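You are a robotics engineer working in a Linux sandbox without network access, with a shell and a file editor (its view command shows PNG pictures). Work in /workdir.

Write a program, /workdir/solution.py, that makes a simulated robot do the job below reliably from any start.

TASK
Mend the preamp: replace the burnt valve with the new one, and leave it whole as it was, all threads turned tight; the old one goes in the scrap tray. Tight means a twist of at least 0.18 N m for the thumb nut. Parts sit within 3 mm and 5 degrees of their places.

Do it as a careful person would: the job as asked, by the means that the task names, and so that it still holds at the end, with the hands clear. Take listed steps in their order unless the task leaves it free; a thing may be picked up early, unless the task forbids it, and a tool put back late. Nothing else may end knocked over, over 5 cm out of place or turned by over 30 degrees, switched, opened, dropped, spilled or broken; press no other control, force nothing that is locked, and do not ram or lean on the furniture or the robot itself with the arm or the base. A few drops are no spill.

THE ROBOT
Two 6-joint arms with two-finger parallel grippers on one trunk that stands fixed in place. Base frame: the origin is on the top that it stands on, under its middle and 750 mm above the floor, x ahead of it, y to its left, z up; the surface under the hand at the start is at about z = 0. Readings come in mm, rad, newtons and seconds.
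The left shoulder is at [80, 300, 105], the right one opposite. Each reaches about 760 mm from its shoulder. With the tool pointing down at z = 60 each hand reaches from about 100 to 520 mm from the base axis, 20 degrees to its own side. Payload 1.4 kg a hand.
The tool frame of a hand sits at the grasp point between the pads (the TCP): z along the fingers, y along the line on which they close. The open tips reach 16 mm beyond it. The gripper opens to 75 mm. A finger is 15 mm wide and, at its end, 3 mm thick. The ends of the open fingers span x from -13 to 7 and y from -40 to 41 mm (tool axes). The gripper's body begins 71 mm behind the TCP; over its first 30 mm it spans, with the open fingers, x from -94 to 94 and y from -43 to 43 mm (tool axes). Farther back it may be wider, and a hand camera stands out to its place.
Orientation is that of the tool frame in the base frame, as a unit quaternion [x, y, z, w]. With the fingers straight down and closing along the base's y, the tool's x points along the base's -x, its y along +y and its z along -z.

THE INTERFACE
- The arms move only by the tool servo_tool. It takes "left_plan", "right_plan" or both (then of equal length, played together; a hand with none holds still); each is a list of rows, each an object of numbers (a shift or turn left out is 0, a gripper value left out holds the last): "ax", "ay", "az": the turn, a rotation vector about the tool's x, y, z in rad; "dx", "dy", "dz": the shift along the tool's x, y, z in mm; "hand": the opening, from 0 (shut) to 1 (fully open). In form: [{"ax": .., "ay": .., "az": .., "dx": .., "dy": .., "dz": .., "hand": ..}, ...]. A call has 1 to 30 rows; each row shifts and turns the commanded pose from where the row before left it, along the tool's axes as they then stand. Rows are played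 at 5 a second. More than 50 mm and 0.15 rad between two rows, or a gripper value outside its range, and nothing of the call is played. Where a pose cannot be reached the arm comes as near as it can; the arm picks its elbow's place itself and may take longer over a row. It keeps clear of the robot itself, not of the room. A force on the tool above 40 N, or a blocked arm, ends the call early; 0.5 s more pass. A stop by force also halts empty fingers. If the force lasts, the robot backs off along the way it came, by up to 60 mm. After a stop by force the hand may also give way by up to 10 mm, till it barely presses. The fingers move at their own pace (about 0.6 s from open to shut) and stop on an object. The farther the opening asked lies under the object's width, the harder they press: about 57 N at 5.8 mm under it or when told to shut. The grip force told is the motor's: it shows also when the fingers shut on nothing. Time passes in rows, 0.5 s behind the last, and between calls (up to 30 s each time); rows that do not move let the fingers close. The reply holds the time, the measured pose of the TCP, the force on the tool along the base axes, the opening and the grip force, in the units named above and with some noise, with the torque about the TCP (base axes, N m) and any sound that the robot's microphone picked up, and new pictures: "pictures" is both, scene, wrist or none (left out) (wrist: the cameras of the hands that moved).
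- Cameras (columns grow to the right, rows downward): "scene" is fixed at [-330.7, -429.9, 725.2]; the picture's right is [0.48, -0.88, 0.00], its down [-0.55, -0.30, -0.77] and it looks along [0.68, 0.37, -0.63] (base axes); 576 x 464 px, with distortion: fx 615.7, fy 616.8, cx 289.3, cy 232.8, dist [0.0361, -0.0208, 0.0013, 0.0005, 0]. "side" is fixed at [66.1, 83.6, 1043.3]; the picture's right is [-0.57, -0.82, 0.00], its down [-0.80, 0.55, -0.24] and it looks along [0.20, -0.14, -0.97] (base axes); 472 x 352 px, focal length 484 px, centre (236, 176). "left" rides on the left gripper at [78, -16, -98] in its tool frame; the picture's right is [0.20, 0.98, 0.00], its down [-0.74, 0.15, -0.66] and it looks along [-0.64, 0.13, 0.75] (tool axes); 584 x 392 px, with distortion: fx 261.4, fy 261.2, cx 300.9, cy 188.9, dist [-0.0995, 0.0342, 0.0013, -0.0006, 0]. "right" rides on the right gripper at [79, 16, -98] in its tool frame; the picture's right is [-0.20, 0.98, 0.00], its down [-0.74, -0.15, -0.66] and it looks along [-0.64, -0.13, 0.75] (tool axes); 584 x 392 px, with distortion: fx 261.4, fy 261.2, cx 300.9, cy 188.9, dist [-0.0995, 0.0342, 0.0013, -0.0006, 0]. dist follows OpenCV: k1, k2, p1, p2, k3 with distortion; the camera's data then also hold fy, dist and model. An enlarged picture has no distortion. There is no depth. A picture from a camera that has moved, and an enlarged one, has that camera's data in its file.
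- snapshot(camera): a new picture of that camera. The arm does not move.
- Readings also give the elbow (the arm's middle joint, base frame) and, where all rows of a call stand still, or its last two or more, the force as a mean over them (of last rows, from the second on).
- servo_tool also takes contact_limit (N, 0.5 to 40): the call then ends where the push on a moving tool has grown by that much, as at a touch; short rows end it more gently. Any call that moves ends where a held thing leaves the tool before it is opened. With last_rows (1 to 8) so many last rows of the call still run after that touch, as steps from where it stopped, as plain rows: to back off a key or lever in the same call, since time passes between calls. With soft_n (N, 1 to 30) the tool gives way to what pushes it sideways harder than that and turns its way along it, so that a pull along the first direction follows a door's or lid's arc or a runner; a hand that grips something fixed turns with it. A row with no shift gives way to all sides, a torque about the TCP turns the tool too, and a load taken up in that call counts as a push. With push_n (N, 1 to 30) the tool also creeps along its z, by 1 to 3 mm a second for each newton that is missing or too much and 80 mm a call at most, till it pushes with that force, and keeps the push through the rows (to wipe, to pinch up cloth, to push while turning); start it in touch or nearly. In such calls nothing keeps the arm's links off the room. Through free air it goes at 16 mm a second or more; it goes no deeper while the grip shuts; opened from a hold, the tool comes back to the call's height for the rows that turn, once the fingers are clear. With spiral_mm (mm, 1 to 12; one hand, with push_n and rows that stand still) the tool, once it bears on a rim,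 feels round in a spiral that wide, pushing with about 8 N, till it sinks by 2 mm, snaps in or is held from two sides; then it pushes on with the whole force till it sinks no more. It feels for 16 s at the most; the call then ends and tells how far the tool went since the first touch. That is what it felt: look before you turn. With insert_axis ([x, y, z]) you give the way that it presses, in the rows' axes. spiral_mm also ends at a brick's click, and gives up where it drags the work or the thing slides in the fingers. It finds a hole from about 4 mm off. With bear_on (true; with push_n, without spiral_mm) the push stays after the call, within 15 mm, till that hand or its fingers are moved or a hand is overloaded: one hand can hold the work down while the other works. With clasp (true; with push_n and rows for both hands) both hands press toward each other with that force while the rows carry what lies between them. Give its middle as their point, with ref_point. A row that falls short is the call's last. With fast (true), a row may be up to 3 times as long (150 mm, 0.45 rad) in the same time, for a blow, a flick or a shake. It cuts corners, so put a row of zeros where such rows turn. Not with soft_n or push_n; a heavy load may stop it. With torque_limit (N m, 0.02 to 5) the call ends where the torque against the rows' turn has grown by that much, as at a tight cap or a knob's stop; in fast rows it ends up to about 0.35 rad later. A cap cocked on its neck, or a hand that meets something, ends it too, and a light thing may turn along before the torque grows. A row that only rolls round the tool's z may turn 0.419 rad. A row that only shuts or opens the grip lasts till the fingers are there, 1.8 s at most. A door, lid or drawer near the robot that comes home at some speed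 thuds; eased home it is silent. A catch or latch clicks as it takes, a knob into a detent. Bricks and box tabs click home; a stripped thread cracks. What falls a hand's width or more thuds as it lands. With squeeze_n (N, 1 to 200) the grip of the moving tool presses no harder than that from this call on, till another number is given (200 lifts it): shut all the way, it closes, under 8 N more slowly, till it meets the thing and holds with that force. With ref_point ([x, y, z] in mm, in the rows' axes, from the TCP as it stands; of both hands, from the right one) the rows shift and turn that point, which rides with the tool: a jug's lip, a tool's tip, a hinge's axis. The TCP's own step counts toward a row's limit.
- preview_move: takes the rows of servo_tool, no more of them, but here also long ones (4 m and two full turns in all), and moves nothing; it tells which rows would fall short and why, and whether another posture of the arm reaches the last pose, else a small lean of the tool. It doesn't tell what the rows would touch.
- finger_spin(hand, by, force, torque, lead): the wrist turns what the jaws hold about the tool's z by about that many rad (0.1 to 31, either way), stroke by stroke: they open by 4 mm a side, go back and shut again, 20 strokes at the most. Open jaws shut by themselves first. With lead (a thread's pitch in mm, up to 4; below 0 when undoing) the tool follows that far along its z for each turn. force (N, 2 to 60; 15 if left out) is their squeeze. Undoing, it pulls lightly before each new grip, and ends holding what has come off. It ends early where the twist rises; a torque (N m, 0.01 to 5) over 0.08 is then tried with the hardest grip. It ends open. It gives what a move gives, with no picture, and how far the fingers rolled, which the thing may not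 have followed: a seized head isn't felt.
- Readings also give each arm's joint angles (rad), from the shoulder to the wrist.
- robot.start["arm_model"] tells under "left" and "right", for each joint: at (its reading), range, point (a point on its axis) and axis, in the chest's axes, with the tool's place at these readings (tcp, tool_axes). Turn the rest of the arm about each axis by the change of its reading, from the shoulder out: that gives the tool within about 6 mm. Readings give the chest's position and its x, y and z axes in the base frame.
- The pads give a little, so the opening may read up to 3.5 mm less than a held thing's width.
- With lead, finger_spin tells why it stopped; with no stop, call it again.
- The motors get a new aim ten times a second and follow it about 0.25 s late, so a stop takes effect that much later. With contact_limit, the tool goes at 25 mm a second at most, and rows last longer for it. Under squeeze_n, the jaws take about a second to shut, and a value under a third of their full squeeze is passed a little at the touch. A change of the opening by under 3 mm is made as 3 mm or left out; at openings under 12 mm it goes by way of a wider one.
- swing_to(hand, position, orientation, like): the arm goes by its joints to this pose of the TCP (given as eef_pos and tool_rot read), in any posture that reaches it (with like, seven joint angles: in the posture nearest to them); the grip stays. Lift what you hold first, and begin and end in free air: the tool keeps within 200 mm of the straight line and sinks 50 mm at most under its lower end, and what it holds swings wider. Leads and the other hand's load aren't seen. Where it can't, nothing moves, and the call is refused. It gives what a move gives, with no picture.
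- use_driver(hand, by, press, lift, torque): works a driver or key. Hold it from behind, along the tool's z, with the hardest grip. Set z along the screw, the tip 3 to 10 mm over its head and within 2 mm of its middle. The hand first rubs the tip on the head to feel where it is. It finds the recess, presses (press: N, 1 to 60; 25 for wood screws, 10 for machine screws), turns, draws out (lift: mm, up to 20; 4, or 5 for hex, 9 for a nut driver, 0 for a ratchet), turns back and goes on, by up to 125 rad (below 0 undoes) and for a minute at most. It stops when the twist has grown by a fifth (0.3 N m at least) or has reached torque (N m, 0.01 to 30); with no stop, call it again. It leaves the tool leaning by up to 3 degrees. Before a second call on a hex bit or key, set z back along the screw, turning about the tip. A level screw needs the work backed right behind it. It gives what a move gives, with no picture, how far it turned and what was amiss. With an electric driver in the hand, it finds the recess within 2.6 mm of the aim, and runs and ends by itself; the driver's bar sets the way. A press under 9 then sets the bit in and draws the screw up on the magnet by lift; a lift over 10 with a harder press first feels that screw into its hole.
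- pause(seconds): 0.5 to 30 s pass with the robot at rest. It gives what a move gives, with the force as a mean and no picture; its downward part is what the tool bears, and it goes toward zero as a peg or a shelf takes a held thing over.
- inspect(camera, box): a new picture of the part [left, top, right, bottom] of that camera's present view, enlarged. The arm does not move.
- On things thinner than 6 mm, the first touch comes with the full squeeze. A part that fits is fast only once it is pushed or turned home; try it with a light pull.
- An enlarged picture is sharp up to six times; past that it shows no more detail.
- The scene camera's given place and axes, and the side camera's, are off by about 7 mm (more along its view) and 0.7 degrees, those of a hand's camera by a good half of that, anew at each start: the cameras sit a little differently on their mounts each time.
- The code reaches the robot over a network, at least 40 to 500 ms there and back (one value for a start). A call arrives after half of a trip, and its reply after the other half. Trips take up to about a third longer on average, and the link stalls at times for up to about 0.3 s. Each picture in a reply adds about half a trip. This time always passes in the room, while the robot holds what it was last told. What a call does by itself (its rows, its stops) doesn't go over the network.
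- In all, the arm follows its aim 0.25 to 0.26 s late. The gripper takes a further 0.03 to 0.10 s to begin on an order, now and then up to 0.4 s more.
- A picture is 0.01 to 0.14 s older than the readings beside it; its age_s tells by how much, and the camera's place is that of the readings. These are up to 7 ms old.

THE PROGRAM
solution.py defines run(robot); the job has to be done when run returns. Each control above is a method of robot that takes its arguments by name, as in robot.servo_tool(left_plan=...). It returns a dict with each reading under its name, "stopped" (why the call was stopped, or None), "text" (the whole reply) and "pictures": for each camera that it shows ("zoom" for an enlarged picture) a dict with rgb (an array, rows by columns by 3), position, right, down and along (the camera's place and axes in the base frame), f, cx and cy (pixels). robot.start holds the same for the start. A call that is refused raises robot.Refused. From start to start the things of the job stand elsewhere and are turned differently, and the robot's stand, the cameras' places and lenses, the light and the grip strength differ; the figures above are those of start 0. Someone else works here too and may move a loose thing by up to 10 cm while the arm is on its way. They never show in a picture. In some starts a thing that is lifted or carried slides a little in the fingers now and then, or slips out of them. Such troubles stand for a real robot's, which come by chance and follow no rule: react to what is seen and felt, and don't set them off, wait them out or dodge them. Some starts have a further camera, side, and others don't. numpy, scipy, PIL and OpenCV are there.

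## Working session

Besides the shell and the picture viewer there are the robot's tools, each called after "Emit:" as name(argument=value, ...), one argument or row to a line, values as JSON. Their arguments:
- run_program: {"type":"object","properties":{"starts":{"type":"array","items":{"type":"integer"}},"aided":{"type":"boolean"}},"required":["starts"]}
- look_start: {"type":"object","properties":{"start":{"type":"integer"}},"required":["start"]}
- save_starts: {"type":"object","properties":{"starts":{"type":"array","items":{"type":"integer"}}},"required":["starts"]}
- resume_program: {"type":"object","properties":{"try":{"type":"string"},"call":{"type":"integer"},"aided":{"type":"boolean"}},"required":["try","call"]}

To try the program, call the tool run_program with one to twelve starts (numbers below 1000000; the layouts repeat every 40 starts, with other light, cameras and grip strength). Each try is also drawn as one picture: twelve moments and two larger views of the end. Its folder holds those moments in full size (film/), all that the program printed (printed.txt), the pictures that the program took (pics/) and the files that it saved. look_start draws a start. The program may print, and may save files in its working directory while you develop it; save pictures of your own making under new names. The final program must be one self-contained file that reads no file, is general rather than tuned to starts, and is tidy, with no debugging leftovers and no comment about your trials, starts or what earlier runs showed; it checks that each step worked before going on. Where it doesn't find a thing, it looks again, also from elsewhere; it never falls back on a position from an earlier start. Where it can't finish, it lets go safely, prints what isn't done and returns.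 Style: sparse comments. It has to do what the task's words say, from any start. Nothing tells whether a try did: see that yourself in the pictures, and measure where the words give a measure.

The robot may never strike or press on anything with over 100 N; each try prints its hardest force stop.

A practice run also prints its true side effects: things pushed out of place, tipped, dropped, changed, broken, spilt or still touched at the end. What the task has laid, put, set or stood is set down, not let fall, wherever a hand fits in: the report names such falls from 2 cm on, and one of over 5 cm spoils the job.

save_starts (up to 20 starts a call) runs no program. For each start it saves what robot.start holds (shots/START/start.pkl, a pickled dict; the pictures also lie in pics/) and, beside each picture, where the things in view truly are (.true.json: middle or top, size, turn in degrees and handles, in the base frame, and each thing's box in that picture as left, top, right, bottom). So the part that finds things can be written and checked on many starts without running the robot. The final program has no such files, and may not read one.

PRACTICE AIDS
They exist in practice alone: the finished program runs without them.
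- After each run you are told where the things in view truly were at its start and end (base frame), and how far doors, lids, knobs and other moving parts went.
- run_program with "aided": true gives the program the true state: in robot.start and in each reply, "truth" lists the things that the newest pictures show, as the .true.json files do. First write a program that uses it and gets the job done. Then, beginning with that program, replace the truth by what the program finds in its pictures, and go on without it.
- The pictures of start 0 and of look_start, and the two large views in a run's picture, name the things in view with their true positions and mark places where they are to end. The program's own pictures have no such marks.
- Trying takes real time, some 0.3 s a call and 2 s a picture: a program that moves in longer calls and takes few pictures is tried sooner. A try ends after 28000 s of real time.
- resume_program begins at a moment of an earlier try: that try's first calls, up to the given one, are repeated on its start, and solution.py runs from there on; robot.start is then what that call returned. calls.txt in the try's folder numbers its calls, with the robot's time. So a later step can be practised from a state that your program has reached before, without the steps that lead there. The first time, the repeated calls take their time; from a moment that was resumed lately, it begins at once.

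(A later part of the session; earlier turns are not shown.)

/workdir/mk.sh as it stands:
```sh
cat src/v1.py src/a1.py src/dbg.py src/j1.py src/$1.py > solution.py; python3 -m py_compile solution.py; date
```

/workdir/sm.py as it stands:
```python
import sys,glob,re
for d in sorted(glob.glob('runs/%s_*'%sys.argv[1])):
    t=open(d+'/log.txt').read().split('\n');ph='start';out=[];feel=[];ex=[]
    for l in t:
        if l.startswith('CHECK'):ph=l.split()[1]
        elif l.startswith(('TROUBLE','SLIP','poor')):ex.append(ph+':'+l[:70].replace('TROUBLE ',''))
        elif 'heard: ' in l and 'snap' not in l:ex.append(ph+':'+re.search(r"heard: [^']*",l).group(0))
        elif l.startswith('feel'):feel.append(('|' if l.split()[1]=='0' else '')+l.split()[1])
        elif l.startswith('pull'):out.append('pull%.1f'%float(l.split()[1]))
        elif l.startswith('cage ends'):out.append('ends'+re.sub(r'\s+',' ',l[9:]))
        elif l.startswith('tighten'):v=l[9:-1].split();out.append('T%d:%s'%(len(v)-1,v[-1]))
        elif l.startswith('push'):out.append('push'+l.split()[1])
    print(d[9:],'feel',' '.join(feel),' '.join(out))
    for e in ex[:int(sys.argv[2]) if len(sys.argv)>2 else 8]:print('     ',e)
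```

View /workdir/runs/030_start250/film.png

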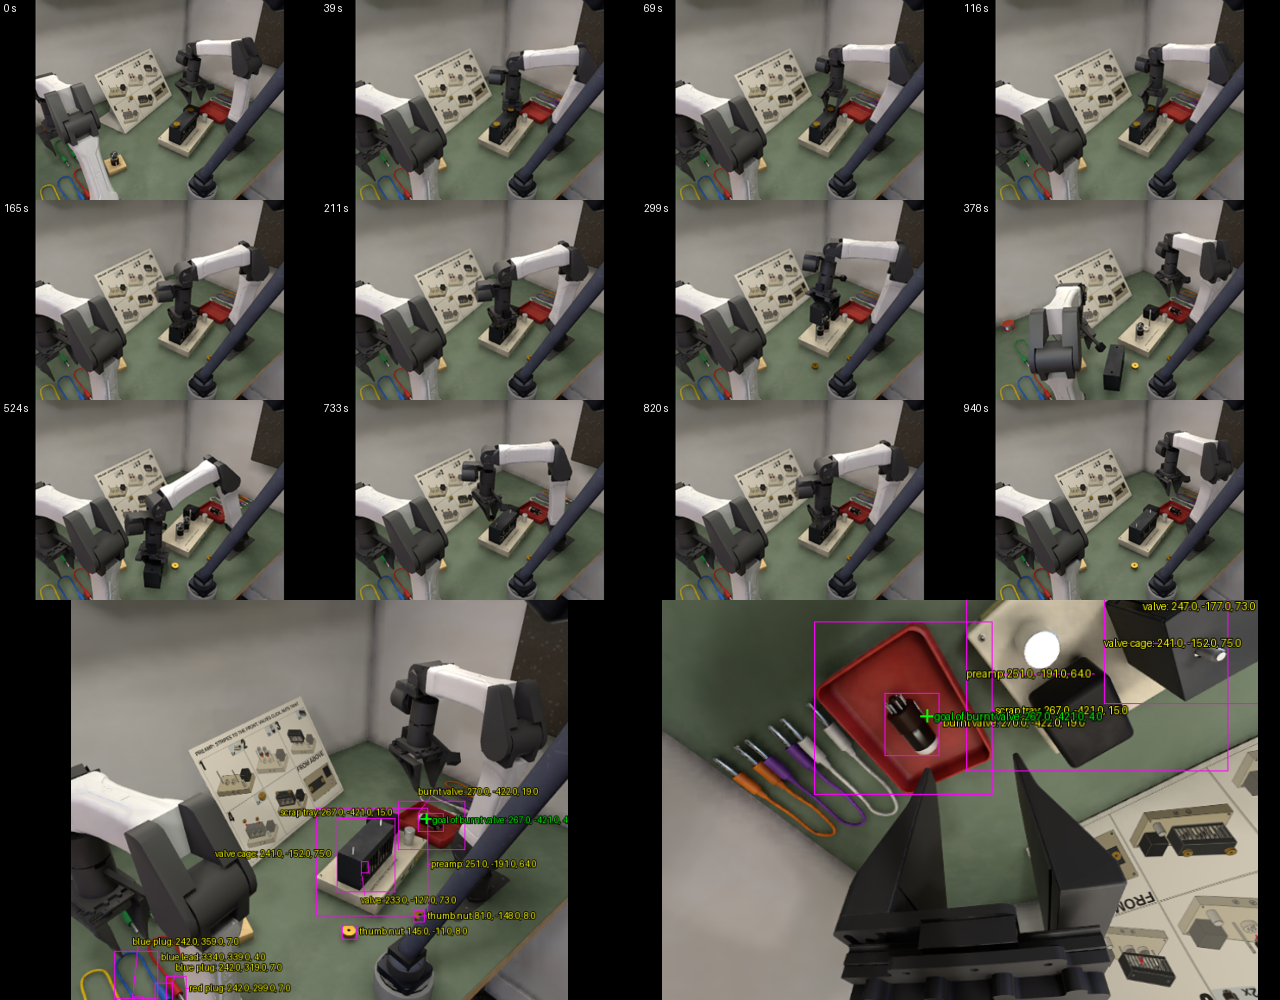

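```bash
cd /workdir && ls runs/030_start250 runs/030_start250/pics | tail -20; tail -60 runs/030_start250/calls.txt | cut -c1-110; sh mk.sh e7
```

```text
421_right.json
421_right.png
426_right.json
426_right.png
428_right.json
428_right.png
429_zoom.json
429_zoom.png
432_right.json
432_right.png
433_zoom.json
433_zoom.png
438_right.json
438_right.png
439_zoom.json
439_zoom.png
444_right.json
444_right.png
449_zoom.json
449_zoom.png
344 782.3 s snapshot
345 791.5 s servo_tool
346 791.9 s snapshot
347 793.1 s inspect
348 794.3 s servo_tool
349 795.9 s servo_tool
350 796.2 s snapshot
351 797.0 s inspect
352 798.2 s servo_tool
353 801.4 s servo_tool
354 804.6 s servo_tool
355 807.9 s servo_tool
356 808.2 s snapshot
357 820.0 s servo_tool
358 821.2 s servo_tool
359 827.3 s servo_tool
360 827.6 s snapshot
361 837.1 s servo_tool
362 837.4 s snapshot
363 838.4 s inspect
364 839.7 s servo_tool
365 841.3 s servo_tool
366 841.6 s snapshot
367 842.4 s inspect
368 843.8 s servo_tool
369 847.0 s servo_tool
370 850.2 s servo_tool
371 850.4 s snapshot
372 861.2 s servo_tool
373 862.4 s servo_tool
374 868.5 s servo_tool
375 868.9 s snapshot
376 877.8 s servo_tool
377 878.1 s snapshot
378 879.1 s inspect
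379 880.4 s servo_tool
380 881.9 s servo_tool
381 882.3 s snapshot
382 883.0 s inspect
383 884.2 s servo_tool
384 887.4 s servo_tool
385 890.6 s servo_tool
386 893.8 s servo_tool
387 894.1 s snapshot
388 894.9 s inspect
389 896.1 s servo_tool
390 899.4 s servo_tool
391 902.6 s servo_tool
392 905.7 s servo_tool
393 906.0 s snapshot
394 916.7 s servo_tool
395 917.9 s servo_tool
396 925.9 s servo_tool
397 926.3 s inspect
398 928.1 s servo_tool
399 930.4 s servo_tool
400 931.4 s servo_tool
401 932.6 s servo_tool
402 934.2 s servo_tool
403 939.6 s servo_tool
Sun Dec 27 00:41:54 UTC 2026
```

Emit:
run_program(
  starts=[250,239,275,298,263,231],
  aided=true,
)

```text
start 250: the program ran to its end; ended at 822 s after 358 calls; force stops 0; side effects: none; picture: runs/031_start250/film.png
truly, at the start (base frame, mm): preamp middle [251.0, -191.0, 64.0], turned -74.0 degrees; valve cage middle [240.0, -152.0, 75.0], turned -74.0 degrees; valve middle [300.0, 160.0, 42.0], turned -102.0 degrees; thumb nut middle [224.0, -94.0, 121.0], turned -74.0 degrees; thumb nut middle [257.0, -211.0, 121.0], turned -74.0 degrees; scrap tray inside top [267.0, -421.0, 4.0], turned -87.0 degrees; green plug middle [452.0, 299.0, 7.0], turned -90.0 degrees; red lead middle [334.0, 279.0, 4.0]; green plug middle [452.0, 259.0, 7.0], turned -90.0 degrees; blue lead middle [334.0, 339.0, 4.0]; yellow lead middle [334.0, 399.0, 4.0]; scrap tray middle [267.0, -421.0, 15.0], turned -87.0 degrees; red plug middle [242.0, 299.0, 7.0], turned -90.0 degrees; blue plug middle [242.0, 319.0, 7.0], turned -90.0 degrees; red plug middle [242.0, 259.0, 7.0], turned -90.0 degrees; green lead middle [545.0, 279.0, 4.0]
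truly, at the end (base frame, mm): preamp middle [251.0, -191.0, 64.0], turned -74.0 degrees; valve cage middle [240.0, -152.0, 75.0], turned -74.0 degrees; valve middle [233.0, -127.0, 73.0], turned -74.0 degrees; valve middle [247.0, -177.0, 73.0], turned -73.0 degrees; thumb nut middle [150.0, 21.0, 8.0], turned -127.0 degrees; thumb nut middle [82.0, -146.0, 8.0], turned -154.0 degrees; burnt valve middle [271.0, -422.0, 19.0], turned 78.0 degrees; scrap tray inside top [267.0, -421.0, 4.0], turned -87.0 degrees; blue plug middle [242.0, 359.0, 7.0], turned -90.0 degrees; blue plug middle [242.0, 319.0, 7.0], turned -90.0 degrees; yellow plug middle [242.0, 379.0, 7.0], turned -90.0 degrees; red plug middle [242.0, 299.0, 7.0], turned -90.0 degrees; yellow plug middle [242.0, 419.0, 7.0], turned -90.0 degrees; scrap tray middle [267.0, -421.0, 15.0], turned -87.0 degrees; red plug middle [242.0, 259.0, 7.0], turned -90.0 degrees; blue lead middle [334.0, 339.0, 4.0]
Stopped, because the preamp is not where it was. Not done: tightening the second nut; tightening the first nut.

start 239: the program ran to its end; ended at 1021 s after 473 calls; force stops 0; side effects: none; picture: runs/031_start239/film.png
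truly, at the start (base frame, mm): preamp middle [282.0, -161.0, 64.0], turned -90.0 degrees; valve cage middle [282.0, -121.0, 75.0], turned -90.0 degrees; valve middle [282.0, -95.0, 73.0], turned -90.0 degrees; valve middle [315.0, 189.0, 42.0], turned -106.0 degrees; thumb nut middle [281.0, -60.0, 121.0], turned -90.0 degrees; thumb nut middle [282.0, -182.0, 121.0], turned -90.0 degrees; burnt valve middle [282.0, -147.0, 73.0], turned -90.0 degrees; scrap tray inside top [300.0, -368.0, 4.0], turned -90.0 degrees; green plug middle [452.0, 309.0, 7.0], turned -90.0 degrees; red lead middle [334.0, 329.0, 4.0]; green plug middle [452.0, 349.0, 7.0], turned -90.0 degrees; blue lead middle [334.0, 389.0, 4.0]; scrap tray middle [300.0, -368.0, 15.0], turned -90.0 degrees; valve holder middle [315.0, 189.0, 10.0], turned -106.0 degrees; red plug middle [242.0, 309.0, 7.0], turned -90.0 degrees; green lead middle [545.0, 329.0, 4.0]
truly, at the end (base frame, mm): preamp middle [282.0, -161.0, 64.0], turned -90.0 degrees; valve cage middle [282.0, -122.0, 75.0], turned -90.0 degrees; valve middle [281.0, -95.0, 73.0], turned -90.0 degrees; valve middle [282.0, -147.0, 73.0], turned -89.0 degrees; thumb nut middle [281.0, -60.0, 121.0], turned -85.0 degrees; thumb nut middle [282.0, -182.0, 121.0], turned 136.0 degrees; burnt valve middle [300.0, -373.0, 19.0], turned 75.0 degrees; scrap tray inside top [300.0, -368.0, 4.0], turned -90.0 degrees; red plug middle [242.0, 349.0, 7.0], turned -90.0 degrees; blue plug middle [242.0, 369.0, 7.0], turned -90.0 degrees; scrap tray middle [300.0, -368.0, 15.0], turned -90.0 degrees; red plug middle [242.0, 309.0, 7.0], turned -90.0 degrees; blue plug middle [242.0, 409.0, 7.0], turned -90.0 degrees; red lead middle [334.0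, 329.0, 4.0]; blue lead middle [334.0, 389.0, 4.0]; yellow plug middle [242.0, 429.0, 7.0], turned -90.0 degrees
The preamp is mended.

start 275: the program ran to its end; ended at 904 s after 461 calls; force stops 0; side effects: none; picture: runs/031_start275/film.png
truly, at the start (base frame, mm): preamp middle [251.0, -148.0, 64.0], turned -86.0 degrees; valve cage middle [248.0, -108.0, 75.0], turned -86.0 degrees; valve middle [246.0, -82.0, 73.0], turned -86.0 degrees; valve middle [307.0, 187.0, 42.0], turned -80.0 degrees; thumb nut middle [243.0, -47.0, 121.0], turned -86.0 degrees; thumb nut middle [252.0, -169.0, 121.0], turned -86.0 degrees; burnt valve middle [250.0, -134.0, 73.0], turned -86.0 degrees; scrap tray inside top [271.0, -365.0, 4.0], turned -85.0 degrees; green plug middle [452.0, 309.0, 7.0], turned -90.0 degrees; red lead middle [334.0, 329.0, 4.0]; green plug middle [452.0, 349.0, 7.0], turned -90.0 degrees; blue lead middle [334.0, 389.0, 4.0]; valve holder middle [307.0, 188.0, 10.0], turned -80.0 degrees; scrap tray middle [271.0, -365.0, 15.0], turned -85.0 degrees; red plug middle [242.0, 309.0, 7.0], turned -90.0 degrees; green lead middle [545.0, 329.0, 4.0]
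truly, at the end (base frame, mm): preamp middle [251.0, -148.0, 64.0], turned -86.0 degrees; valve cage middle [249.0, -108.0, 75.0], turned -86.0 degrees; valve middle [246.0, -82.0, 73.0], turned -86.0 degrees; valve middle [250.0, -134.0, 73.0], turned -83.0 degrees; thumb nut middle [243.0, -47.0, 121.0], turned 121.0 degrees; thumb nut middle [252.0, -169.0, 121.0], turned -78.0 degrees; burnt valve middle [276.0, -363.0, 20.0], turned 80.0 degrees; scrap tray inside top [271.0, -365.0, 4.0], turned -85.0 degrees; red plug middle [242.0, 349.0, 7.0], turned -90.0 degrees; blue plug middle [242.0, 369.0, 7.0], turned -90.0 degrees; red plug middle [242.0, 309.0, 7.0], turned -90.0 degrees; scrap tray middle [271.0, -365.0, 15.0], turned -85.0 degrees; red lead middle [334.0, 329.0, 4.0]; blue plug middle [242.0, 409.0, 7.0], turned -90.0 degrees; blue lead middle [334.0, 389.0, 4.0]; yellow plug middle [242.0, 429.0, 7.0], turned -90.0 degrees
The preamp is mended.

start 298: the program ran to its end; ended at 1000 s after 482 calls; force stops 0; side effects: none; picture: runs/031_start298/film.png
truly, at the start (base frame, mm): preamp middle [258.0, -150.0, 64.0], turned -95.0 degrees; valve cage middle [261.0, -110.0, 75.0], turned -95.0 degrees; valve middle [263.0, -85.0, 73.0], turned -95.0 degrees; valve middle [318.0, 233.0, 42.0], turned -96.0 degrees; thumb nut middle [266.0, -50.0, 121.0], turned -95.0 degrees; thumb nut middle [256.0, -171.0, 121.0], turned -95.0 degrees; burnt valve middle [259.0, -136.0, 73.0], turned -95.0 degrees; scrap tray inside top [300.0, -368.0, 4.0], turned -90.0 degrees; green plug middle [452.0, 309.0, 7.0], turned -90.0 degrees; red lead middle [334.0, 329.0, 4.0]; green plug middle [452.0, 349.0, 7.0], turned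 -90.0 degrees; valve holder middle [318.0, 233.0, 10.0], turned -96.0 degrees; blue lead middle [334.0, 389.0, 4.0]; scrap tray middle [300.0, -368.0, 15.0], turned -90.0 degrees; red plug middle [242.0, 309.0, 7.0], turned -90.0 degrees; green lead middle [545.0, 329.0, 4.0]
truly, at the end (base frame, mm): preamp middle [258.0, -150.0, 64.0], turned -95.0 degrees; valve cage middle [262.0, -110.0, 75.0], turned -95.0 degrees; valve middle [263.0, -84.0, 73.0], turned -95.0 degrees; valve middle [259.0, -136.0, 73.0], turned -95.0 degrees; thumb nut middle [266.0, -50.0, 121.0], turned -80.0 degrees; thumb nut middle [256.0, -171.0, 121.0], turned -84.0 degrees; burnt valve middle [304.0, -368.0, 19.0], turned 75.0 degrees; scrap tray inside top [300.0, -368.0, 4.0], turned -90.0 degrees; red plug middle [242.0, 349.0, 7.0], turned -90.0 degrees; blue plug middle [242.0, 369.0, 7.0], turned -90.0 degrees; red plug middle [242.0, 309.0, 7.0], turned -90.0 degrees; scrap tray middle [300.0, -368.0, 15.0], turned -90.0 degrees; blue plug middle [242.0, 409.0, 7.0], turned -90.0 degrees; red lead middle [334.0, 329.0, 4.0]; blue lead middle [334.0, 389.0, 4.0]; valve holder middle [318.0, 233.0, 10.0], turned -96.0 degrees
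The preamp is mended.

start 263: the program ran to its end; ended at 1637 s after 771 calls; force stops 0; side effects: none; picture: runs/031_start263/film.png
truly, at the start (base frame, mm): preamp middle [237.0, -142.0, 64.0], turned -94.0 degrees; valve cage middle [240.0, -102.0, 75.0], turned -94.0 degrees; valve middle [241.0, -76.0, 73.0], turned -94.0 degrees; valve middle [280.0, 189.0, 42.0], turned -113.0 degrees; thumb nut middle [244.0, -41.0, 121.0], turned -94.0 degrees; thumb nut middle [236.0, -163.0, 121.0], turned -94.0 degrees; burnt valve middle [238.0, -128.0, 73.0], turned -94.0 degrees; scrap tray inside top [284.0, -363.0, 4.0], turned -82.0 degrees; green plug middle [452.0, 309.0, 7.0], turned -90.0 degrees; red lead middle [334.0, 329.0, 4.0]; green plug middle [452.0, 349.0, 7.0], turned -90.0 degrees; blue lead middle [334.0, 389.0, 4.0]; scrap tray middle [284.0, -363.0, 15.0], turned -82.0 degrees; red plug middle [242.0, 309.0, 7.0], turned -90.0 degrees; valve holder middle [280.0, 189.0, 10.0], turned -113.0 degrees; red plug middle [242.0, 349.0, 7.0], turned -90.0 degrees
truly, at the end (base frame, mm): preamp middle [237.0, -142.0, 64.0], turned -94.0 degrees; valve cage middle [241.0, -101.0, 75.0], turned -94.0 degrees; valve middle [241.0, -76.0, 73.0], turned -94.0 degrees; valve middle [238.0, -128.0, 73.0], turned -93.0 degrees; thumb nut middle [243.0, -41.0, 121.0], turned -95.0 degrees; thumb nut middle [236.0, -163.0, 121.0], turned -74.0 degrees; burnt valve middle [288.0, -362.0, 19.0], turned -66.0 degrees; scrap tray inside top [284.0, -363.0, 4.0], turned -82.0 degrees; red plug middle [242.0, 349.0, 7.0], turned -90.0 degrees; blue plug middle [242.0, 369.0, 7.0], turned -90.0 degrees; scrap tray middle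 [284.0, -363.0, 15.0], turned -82.0 degrees; red plug middle [242.0, 309.0, 7.0], turned -90.0 degrees; blue plug middle [242.0, 409.0, 7.0], turned -90.0 degrees; red lead middle [334.0, 329.0, 4.0]; yellow plug middle [242.0, 429.0, 7.0], turned -90.0 degrees; blue lead middle [334.0, 389.0, 4.0]
The preamp is mended.

start 231: the program ran to its end; ended at 953 s after 474 calls; force stops 0; side effects: none; picture: runs/031_start231/film.png
truly, at the start (base frame, mm): preamp middle [259.0, -146.0, 64.0], turned -76.0 degrees; valve cage middle [249.0, -107.0, 75.0], turned -76.0 degrees; valve middle [319.0, 218.0, 42.0], turned -92.0 degrees; thumb nut middle [235.0, -47.0, 121.0], turned -76.0 degrees; thumb nut middle [264.0, -166.0, 121.0], turned -76.0 degrees; scrap tray inside top [280.0, -374.0, 4.0], turned -91.0 degrees; green plug middle [452.0, 309.0, 7.0], turned -90.0 degrees; red lead middle [334.0, 329.0, 4.0]; green plug middle [452.0, 349.0, 7.0], turned -90.0 degrees; valve holder middle [319.0, 218.0, 10.0], turned -92.0 degrees; blue lead middle [334.0, 389.0, 4.0]; scrap tray middle [280.0, -374.0, 15.0], turned -91.0 degrees; red plug middle [242.0, 309.0, 7.0], turned -90.0 degrees; green lead middle [545.0, 329.0, 4.0]; red plug middle [242.0, 349.0, 7.0], turned -90.0 degrees; blue plug middle [242.0, 369.0, 7.0], turned -90.0 degrees
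truly, at the end (base frame, mm): preamp middle [259.0, -145.0, 64.0], turned -76.0 degrees; valve cage middle [250.0, -107.0, 75.0], turned -76.0 degrees; valve middle [244.0, -81.0, 73.0], turned -76.0 degrees; valve middle [256.0, -132.0, 73.0], turned -76.0 degrees; thumb nut middle [235.0, -47.0, 121.0], turned -70.0 degrees; thumb nut middle [264.0, -166.0, 121.0], turned 72.0 degrees; burnt valve middle [282.0, -375.0, 19.0], turned -75.0 degrees; scrap tray inside top [280.0, -374.0, 4.0], turned -91.0 degrees; scrap tray middle [280.0, -374.0, 15.0], turned -91.0 degrees; red plug middle [242.0, 349.0, 7.0], turned -90.0 degrees; blue plug middle [242.0, 369.0, 7.0], turned -90.0 degrees; red plug middle [242.0, 309.0, 7.0], turned -90.0 degrees; red lead middle [334.0, 329.0, 4.0]; blue plug middle [242.0, 409.0, 7.0], turned -90.0 degrees; blue lead middle [334.0, 389.0, 4.0]; white plug middle [242.0, -461.0, 7.0], turned -90.0 degrees
The preamp is mended.
```

```bash
cd /workdir && python3 sm.py 031 12 | head -80; cat sg.sh; cat hl.sh; wc -l src/v1.py src/a1.py src/j1.py
```

```text
start231 feel |0 |0 |0 |0 pushTrue ends [-0.04 0.48] pull0.3 T5:0.37 pull0.6 T3:0.41
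      open:heard: pop
      caged:poor 0.71 127
      caged:Trouble('the preamp is not where it was')
      tight1:Trouble('the thumb nut is not where it was')
start239 feel |0 |0 |0 2 |0 2 pushTrue ends [ 0. -0.42] pull0.3 T7:0.33 pull0.7 T7:0.34
      open:heard: pop
      tight1:poor 0.72 248
      tight1:poor 0.70 242
      tight1:poor 0.72 246
start250 feel |0 |0 pushTrue ends [0.51 0.8 ]
      open:heard: pop
      caged:poor 0.68 116
      caged:Trouble('the preamp is not where it was')
      caged:poor 0.68 116
      caged:Trouble('the preamp is not where it was')
      caged:poor 0.69 119
      caged:Trouble('the preamp is not where it was')
      caged:poor 0.69 118
      caged:Trouble('the preamp is not where it was')
      caged:poor 0.69 118
      caged:Trouble('the preamp is not where it was')
      caged:poor 0.70 120
start263 feel |0 |0 |0 2 3.5 5 |0 2 3.5 5 |0 2 3.5 5 |0 2 3.5 5 |0 2 3.5 5 |0 2 3.5 5 |0 2 3.5 5 |0 2 3.5 5 |0 2 3.5 5 |0 2 3.5 5 |0 2 3.5 5 |0 2 3.5 5 pushTrue ends [0.52 0.57] pull0.7 T5:0.46 pull0.5 T12:0.45
      nut0:Trouble('a thing slipped out of the fingers')
      nut0:SLIP thumb nut [ 104.41 -105.81   31.37]
      open:heard: pop
      caged:Trouble('a thing slipped out of the fingers')
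      caged:SLIP thumb nut [157.63  39.87 133.28]
      caged:Trouble('a thing slipped out of the fingers')
      caged:SLIP thumb nut [224.02  30.65  43.73]
      caged:Trouble('the right arm is stopped on its way')
      caged:Trouble('the right arm is stopped on its way')
      caged:Trouble('the thumb nut does not go in')
      tight1:Trouble('the thumb nut does not go in')
start275 feel |0 |0 |0 2 |0 pushFalse pushTrue ends [0.68 0.77] pull0.4 T12:0.44 pull-0.3 T4:0.54
      nut1:Trouble('a thing slipped out of the fingers')
      nut1:SLIP thumb nut [149.29  29.62  11.69]
      open:heard: pop
      laid:Trouble('the new valve does not snap in')
start298 feel |0 |0 |0 2 |0 2 pushTrue ends [0.13 0.27] pull0.1 T2:0.38 pull0.4 T4:0.36
      nut0:Trouble('a thing slipped out of the fingers')
      nut0:SLIP thumb nut [ 117.82 -104.44   30.48]
      cage:Trouble('a thing slipped out of the fingers')
      cage:SLIP cage [ 261.63 -115.1   124.82]
      open:heard: pop
# sg.sh run fromCheck toCheck [width]
awk -v a="CHECK $2" -v b="CHECK $3" '$0~a{f=1} $0~b{f=0} f' runs/$1/log.txt | grep -v -E '^(  File|    |Traceback|<run_path>|$)' | sed -E "s/\['stops so far: [0-9]+'\]//; s/ rt [0-9]+//; s/ lag \[[^]]*\]//; s/ off \[.*//; s/  +/ /g" | cut -c1-${4:-150}
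# hl.sh run fromCheck toCheck : high-level lines only
awk -v a="CHECK $2" -v b="CHECK $3" '$0~a{f=1} $0~b{f=0} f' runs/$1/log.txt | grep -E "^(${5:-DROP|SLIP|TROUBLE|identify|seek|choose|spot|  TRUTH|stripe|in hand|see (valve |new|thumb|cage)|poor|Trace})" | sed -E "s/ off \[.*//; s/ tool in it.*//; s/  +/ /g; s/\('(preamp|valve cage|scrap tray|valve holder)'[^)]*\),? ?//g; s/\.0\b//g" | cut -c1-${4:-150}
  412 src/v1.py
  291 src/a1.py
 1064 src/j1.py
 1767 total
```

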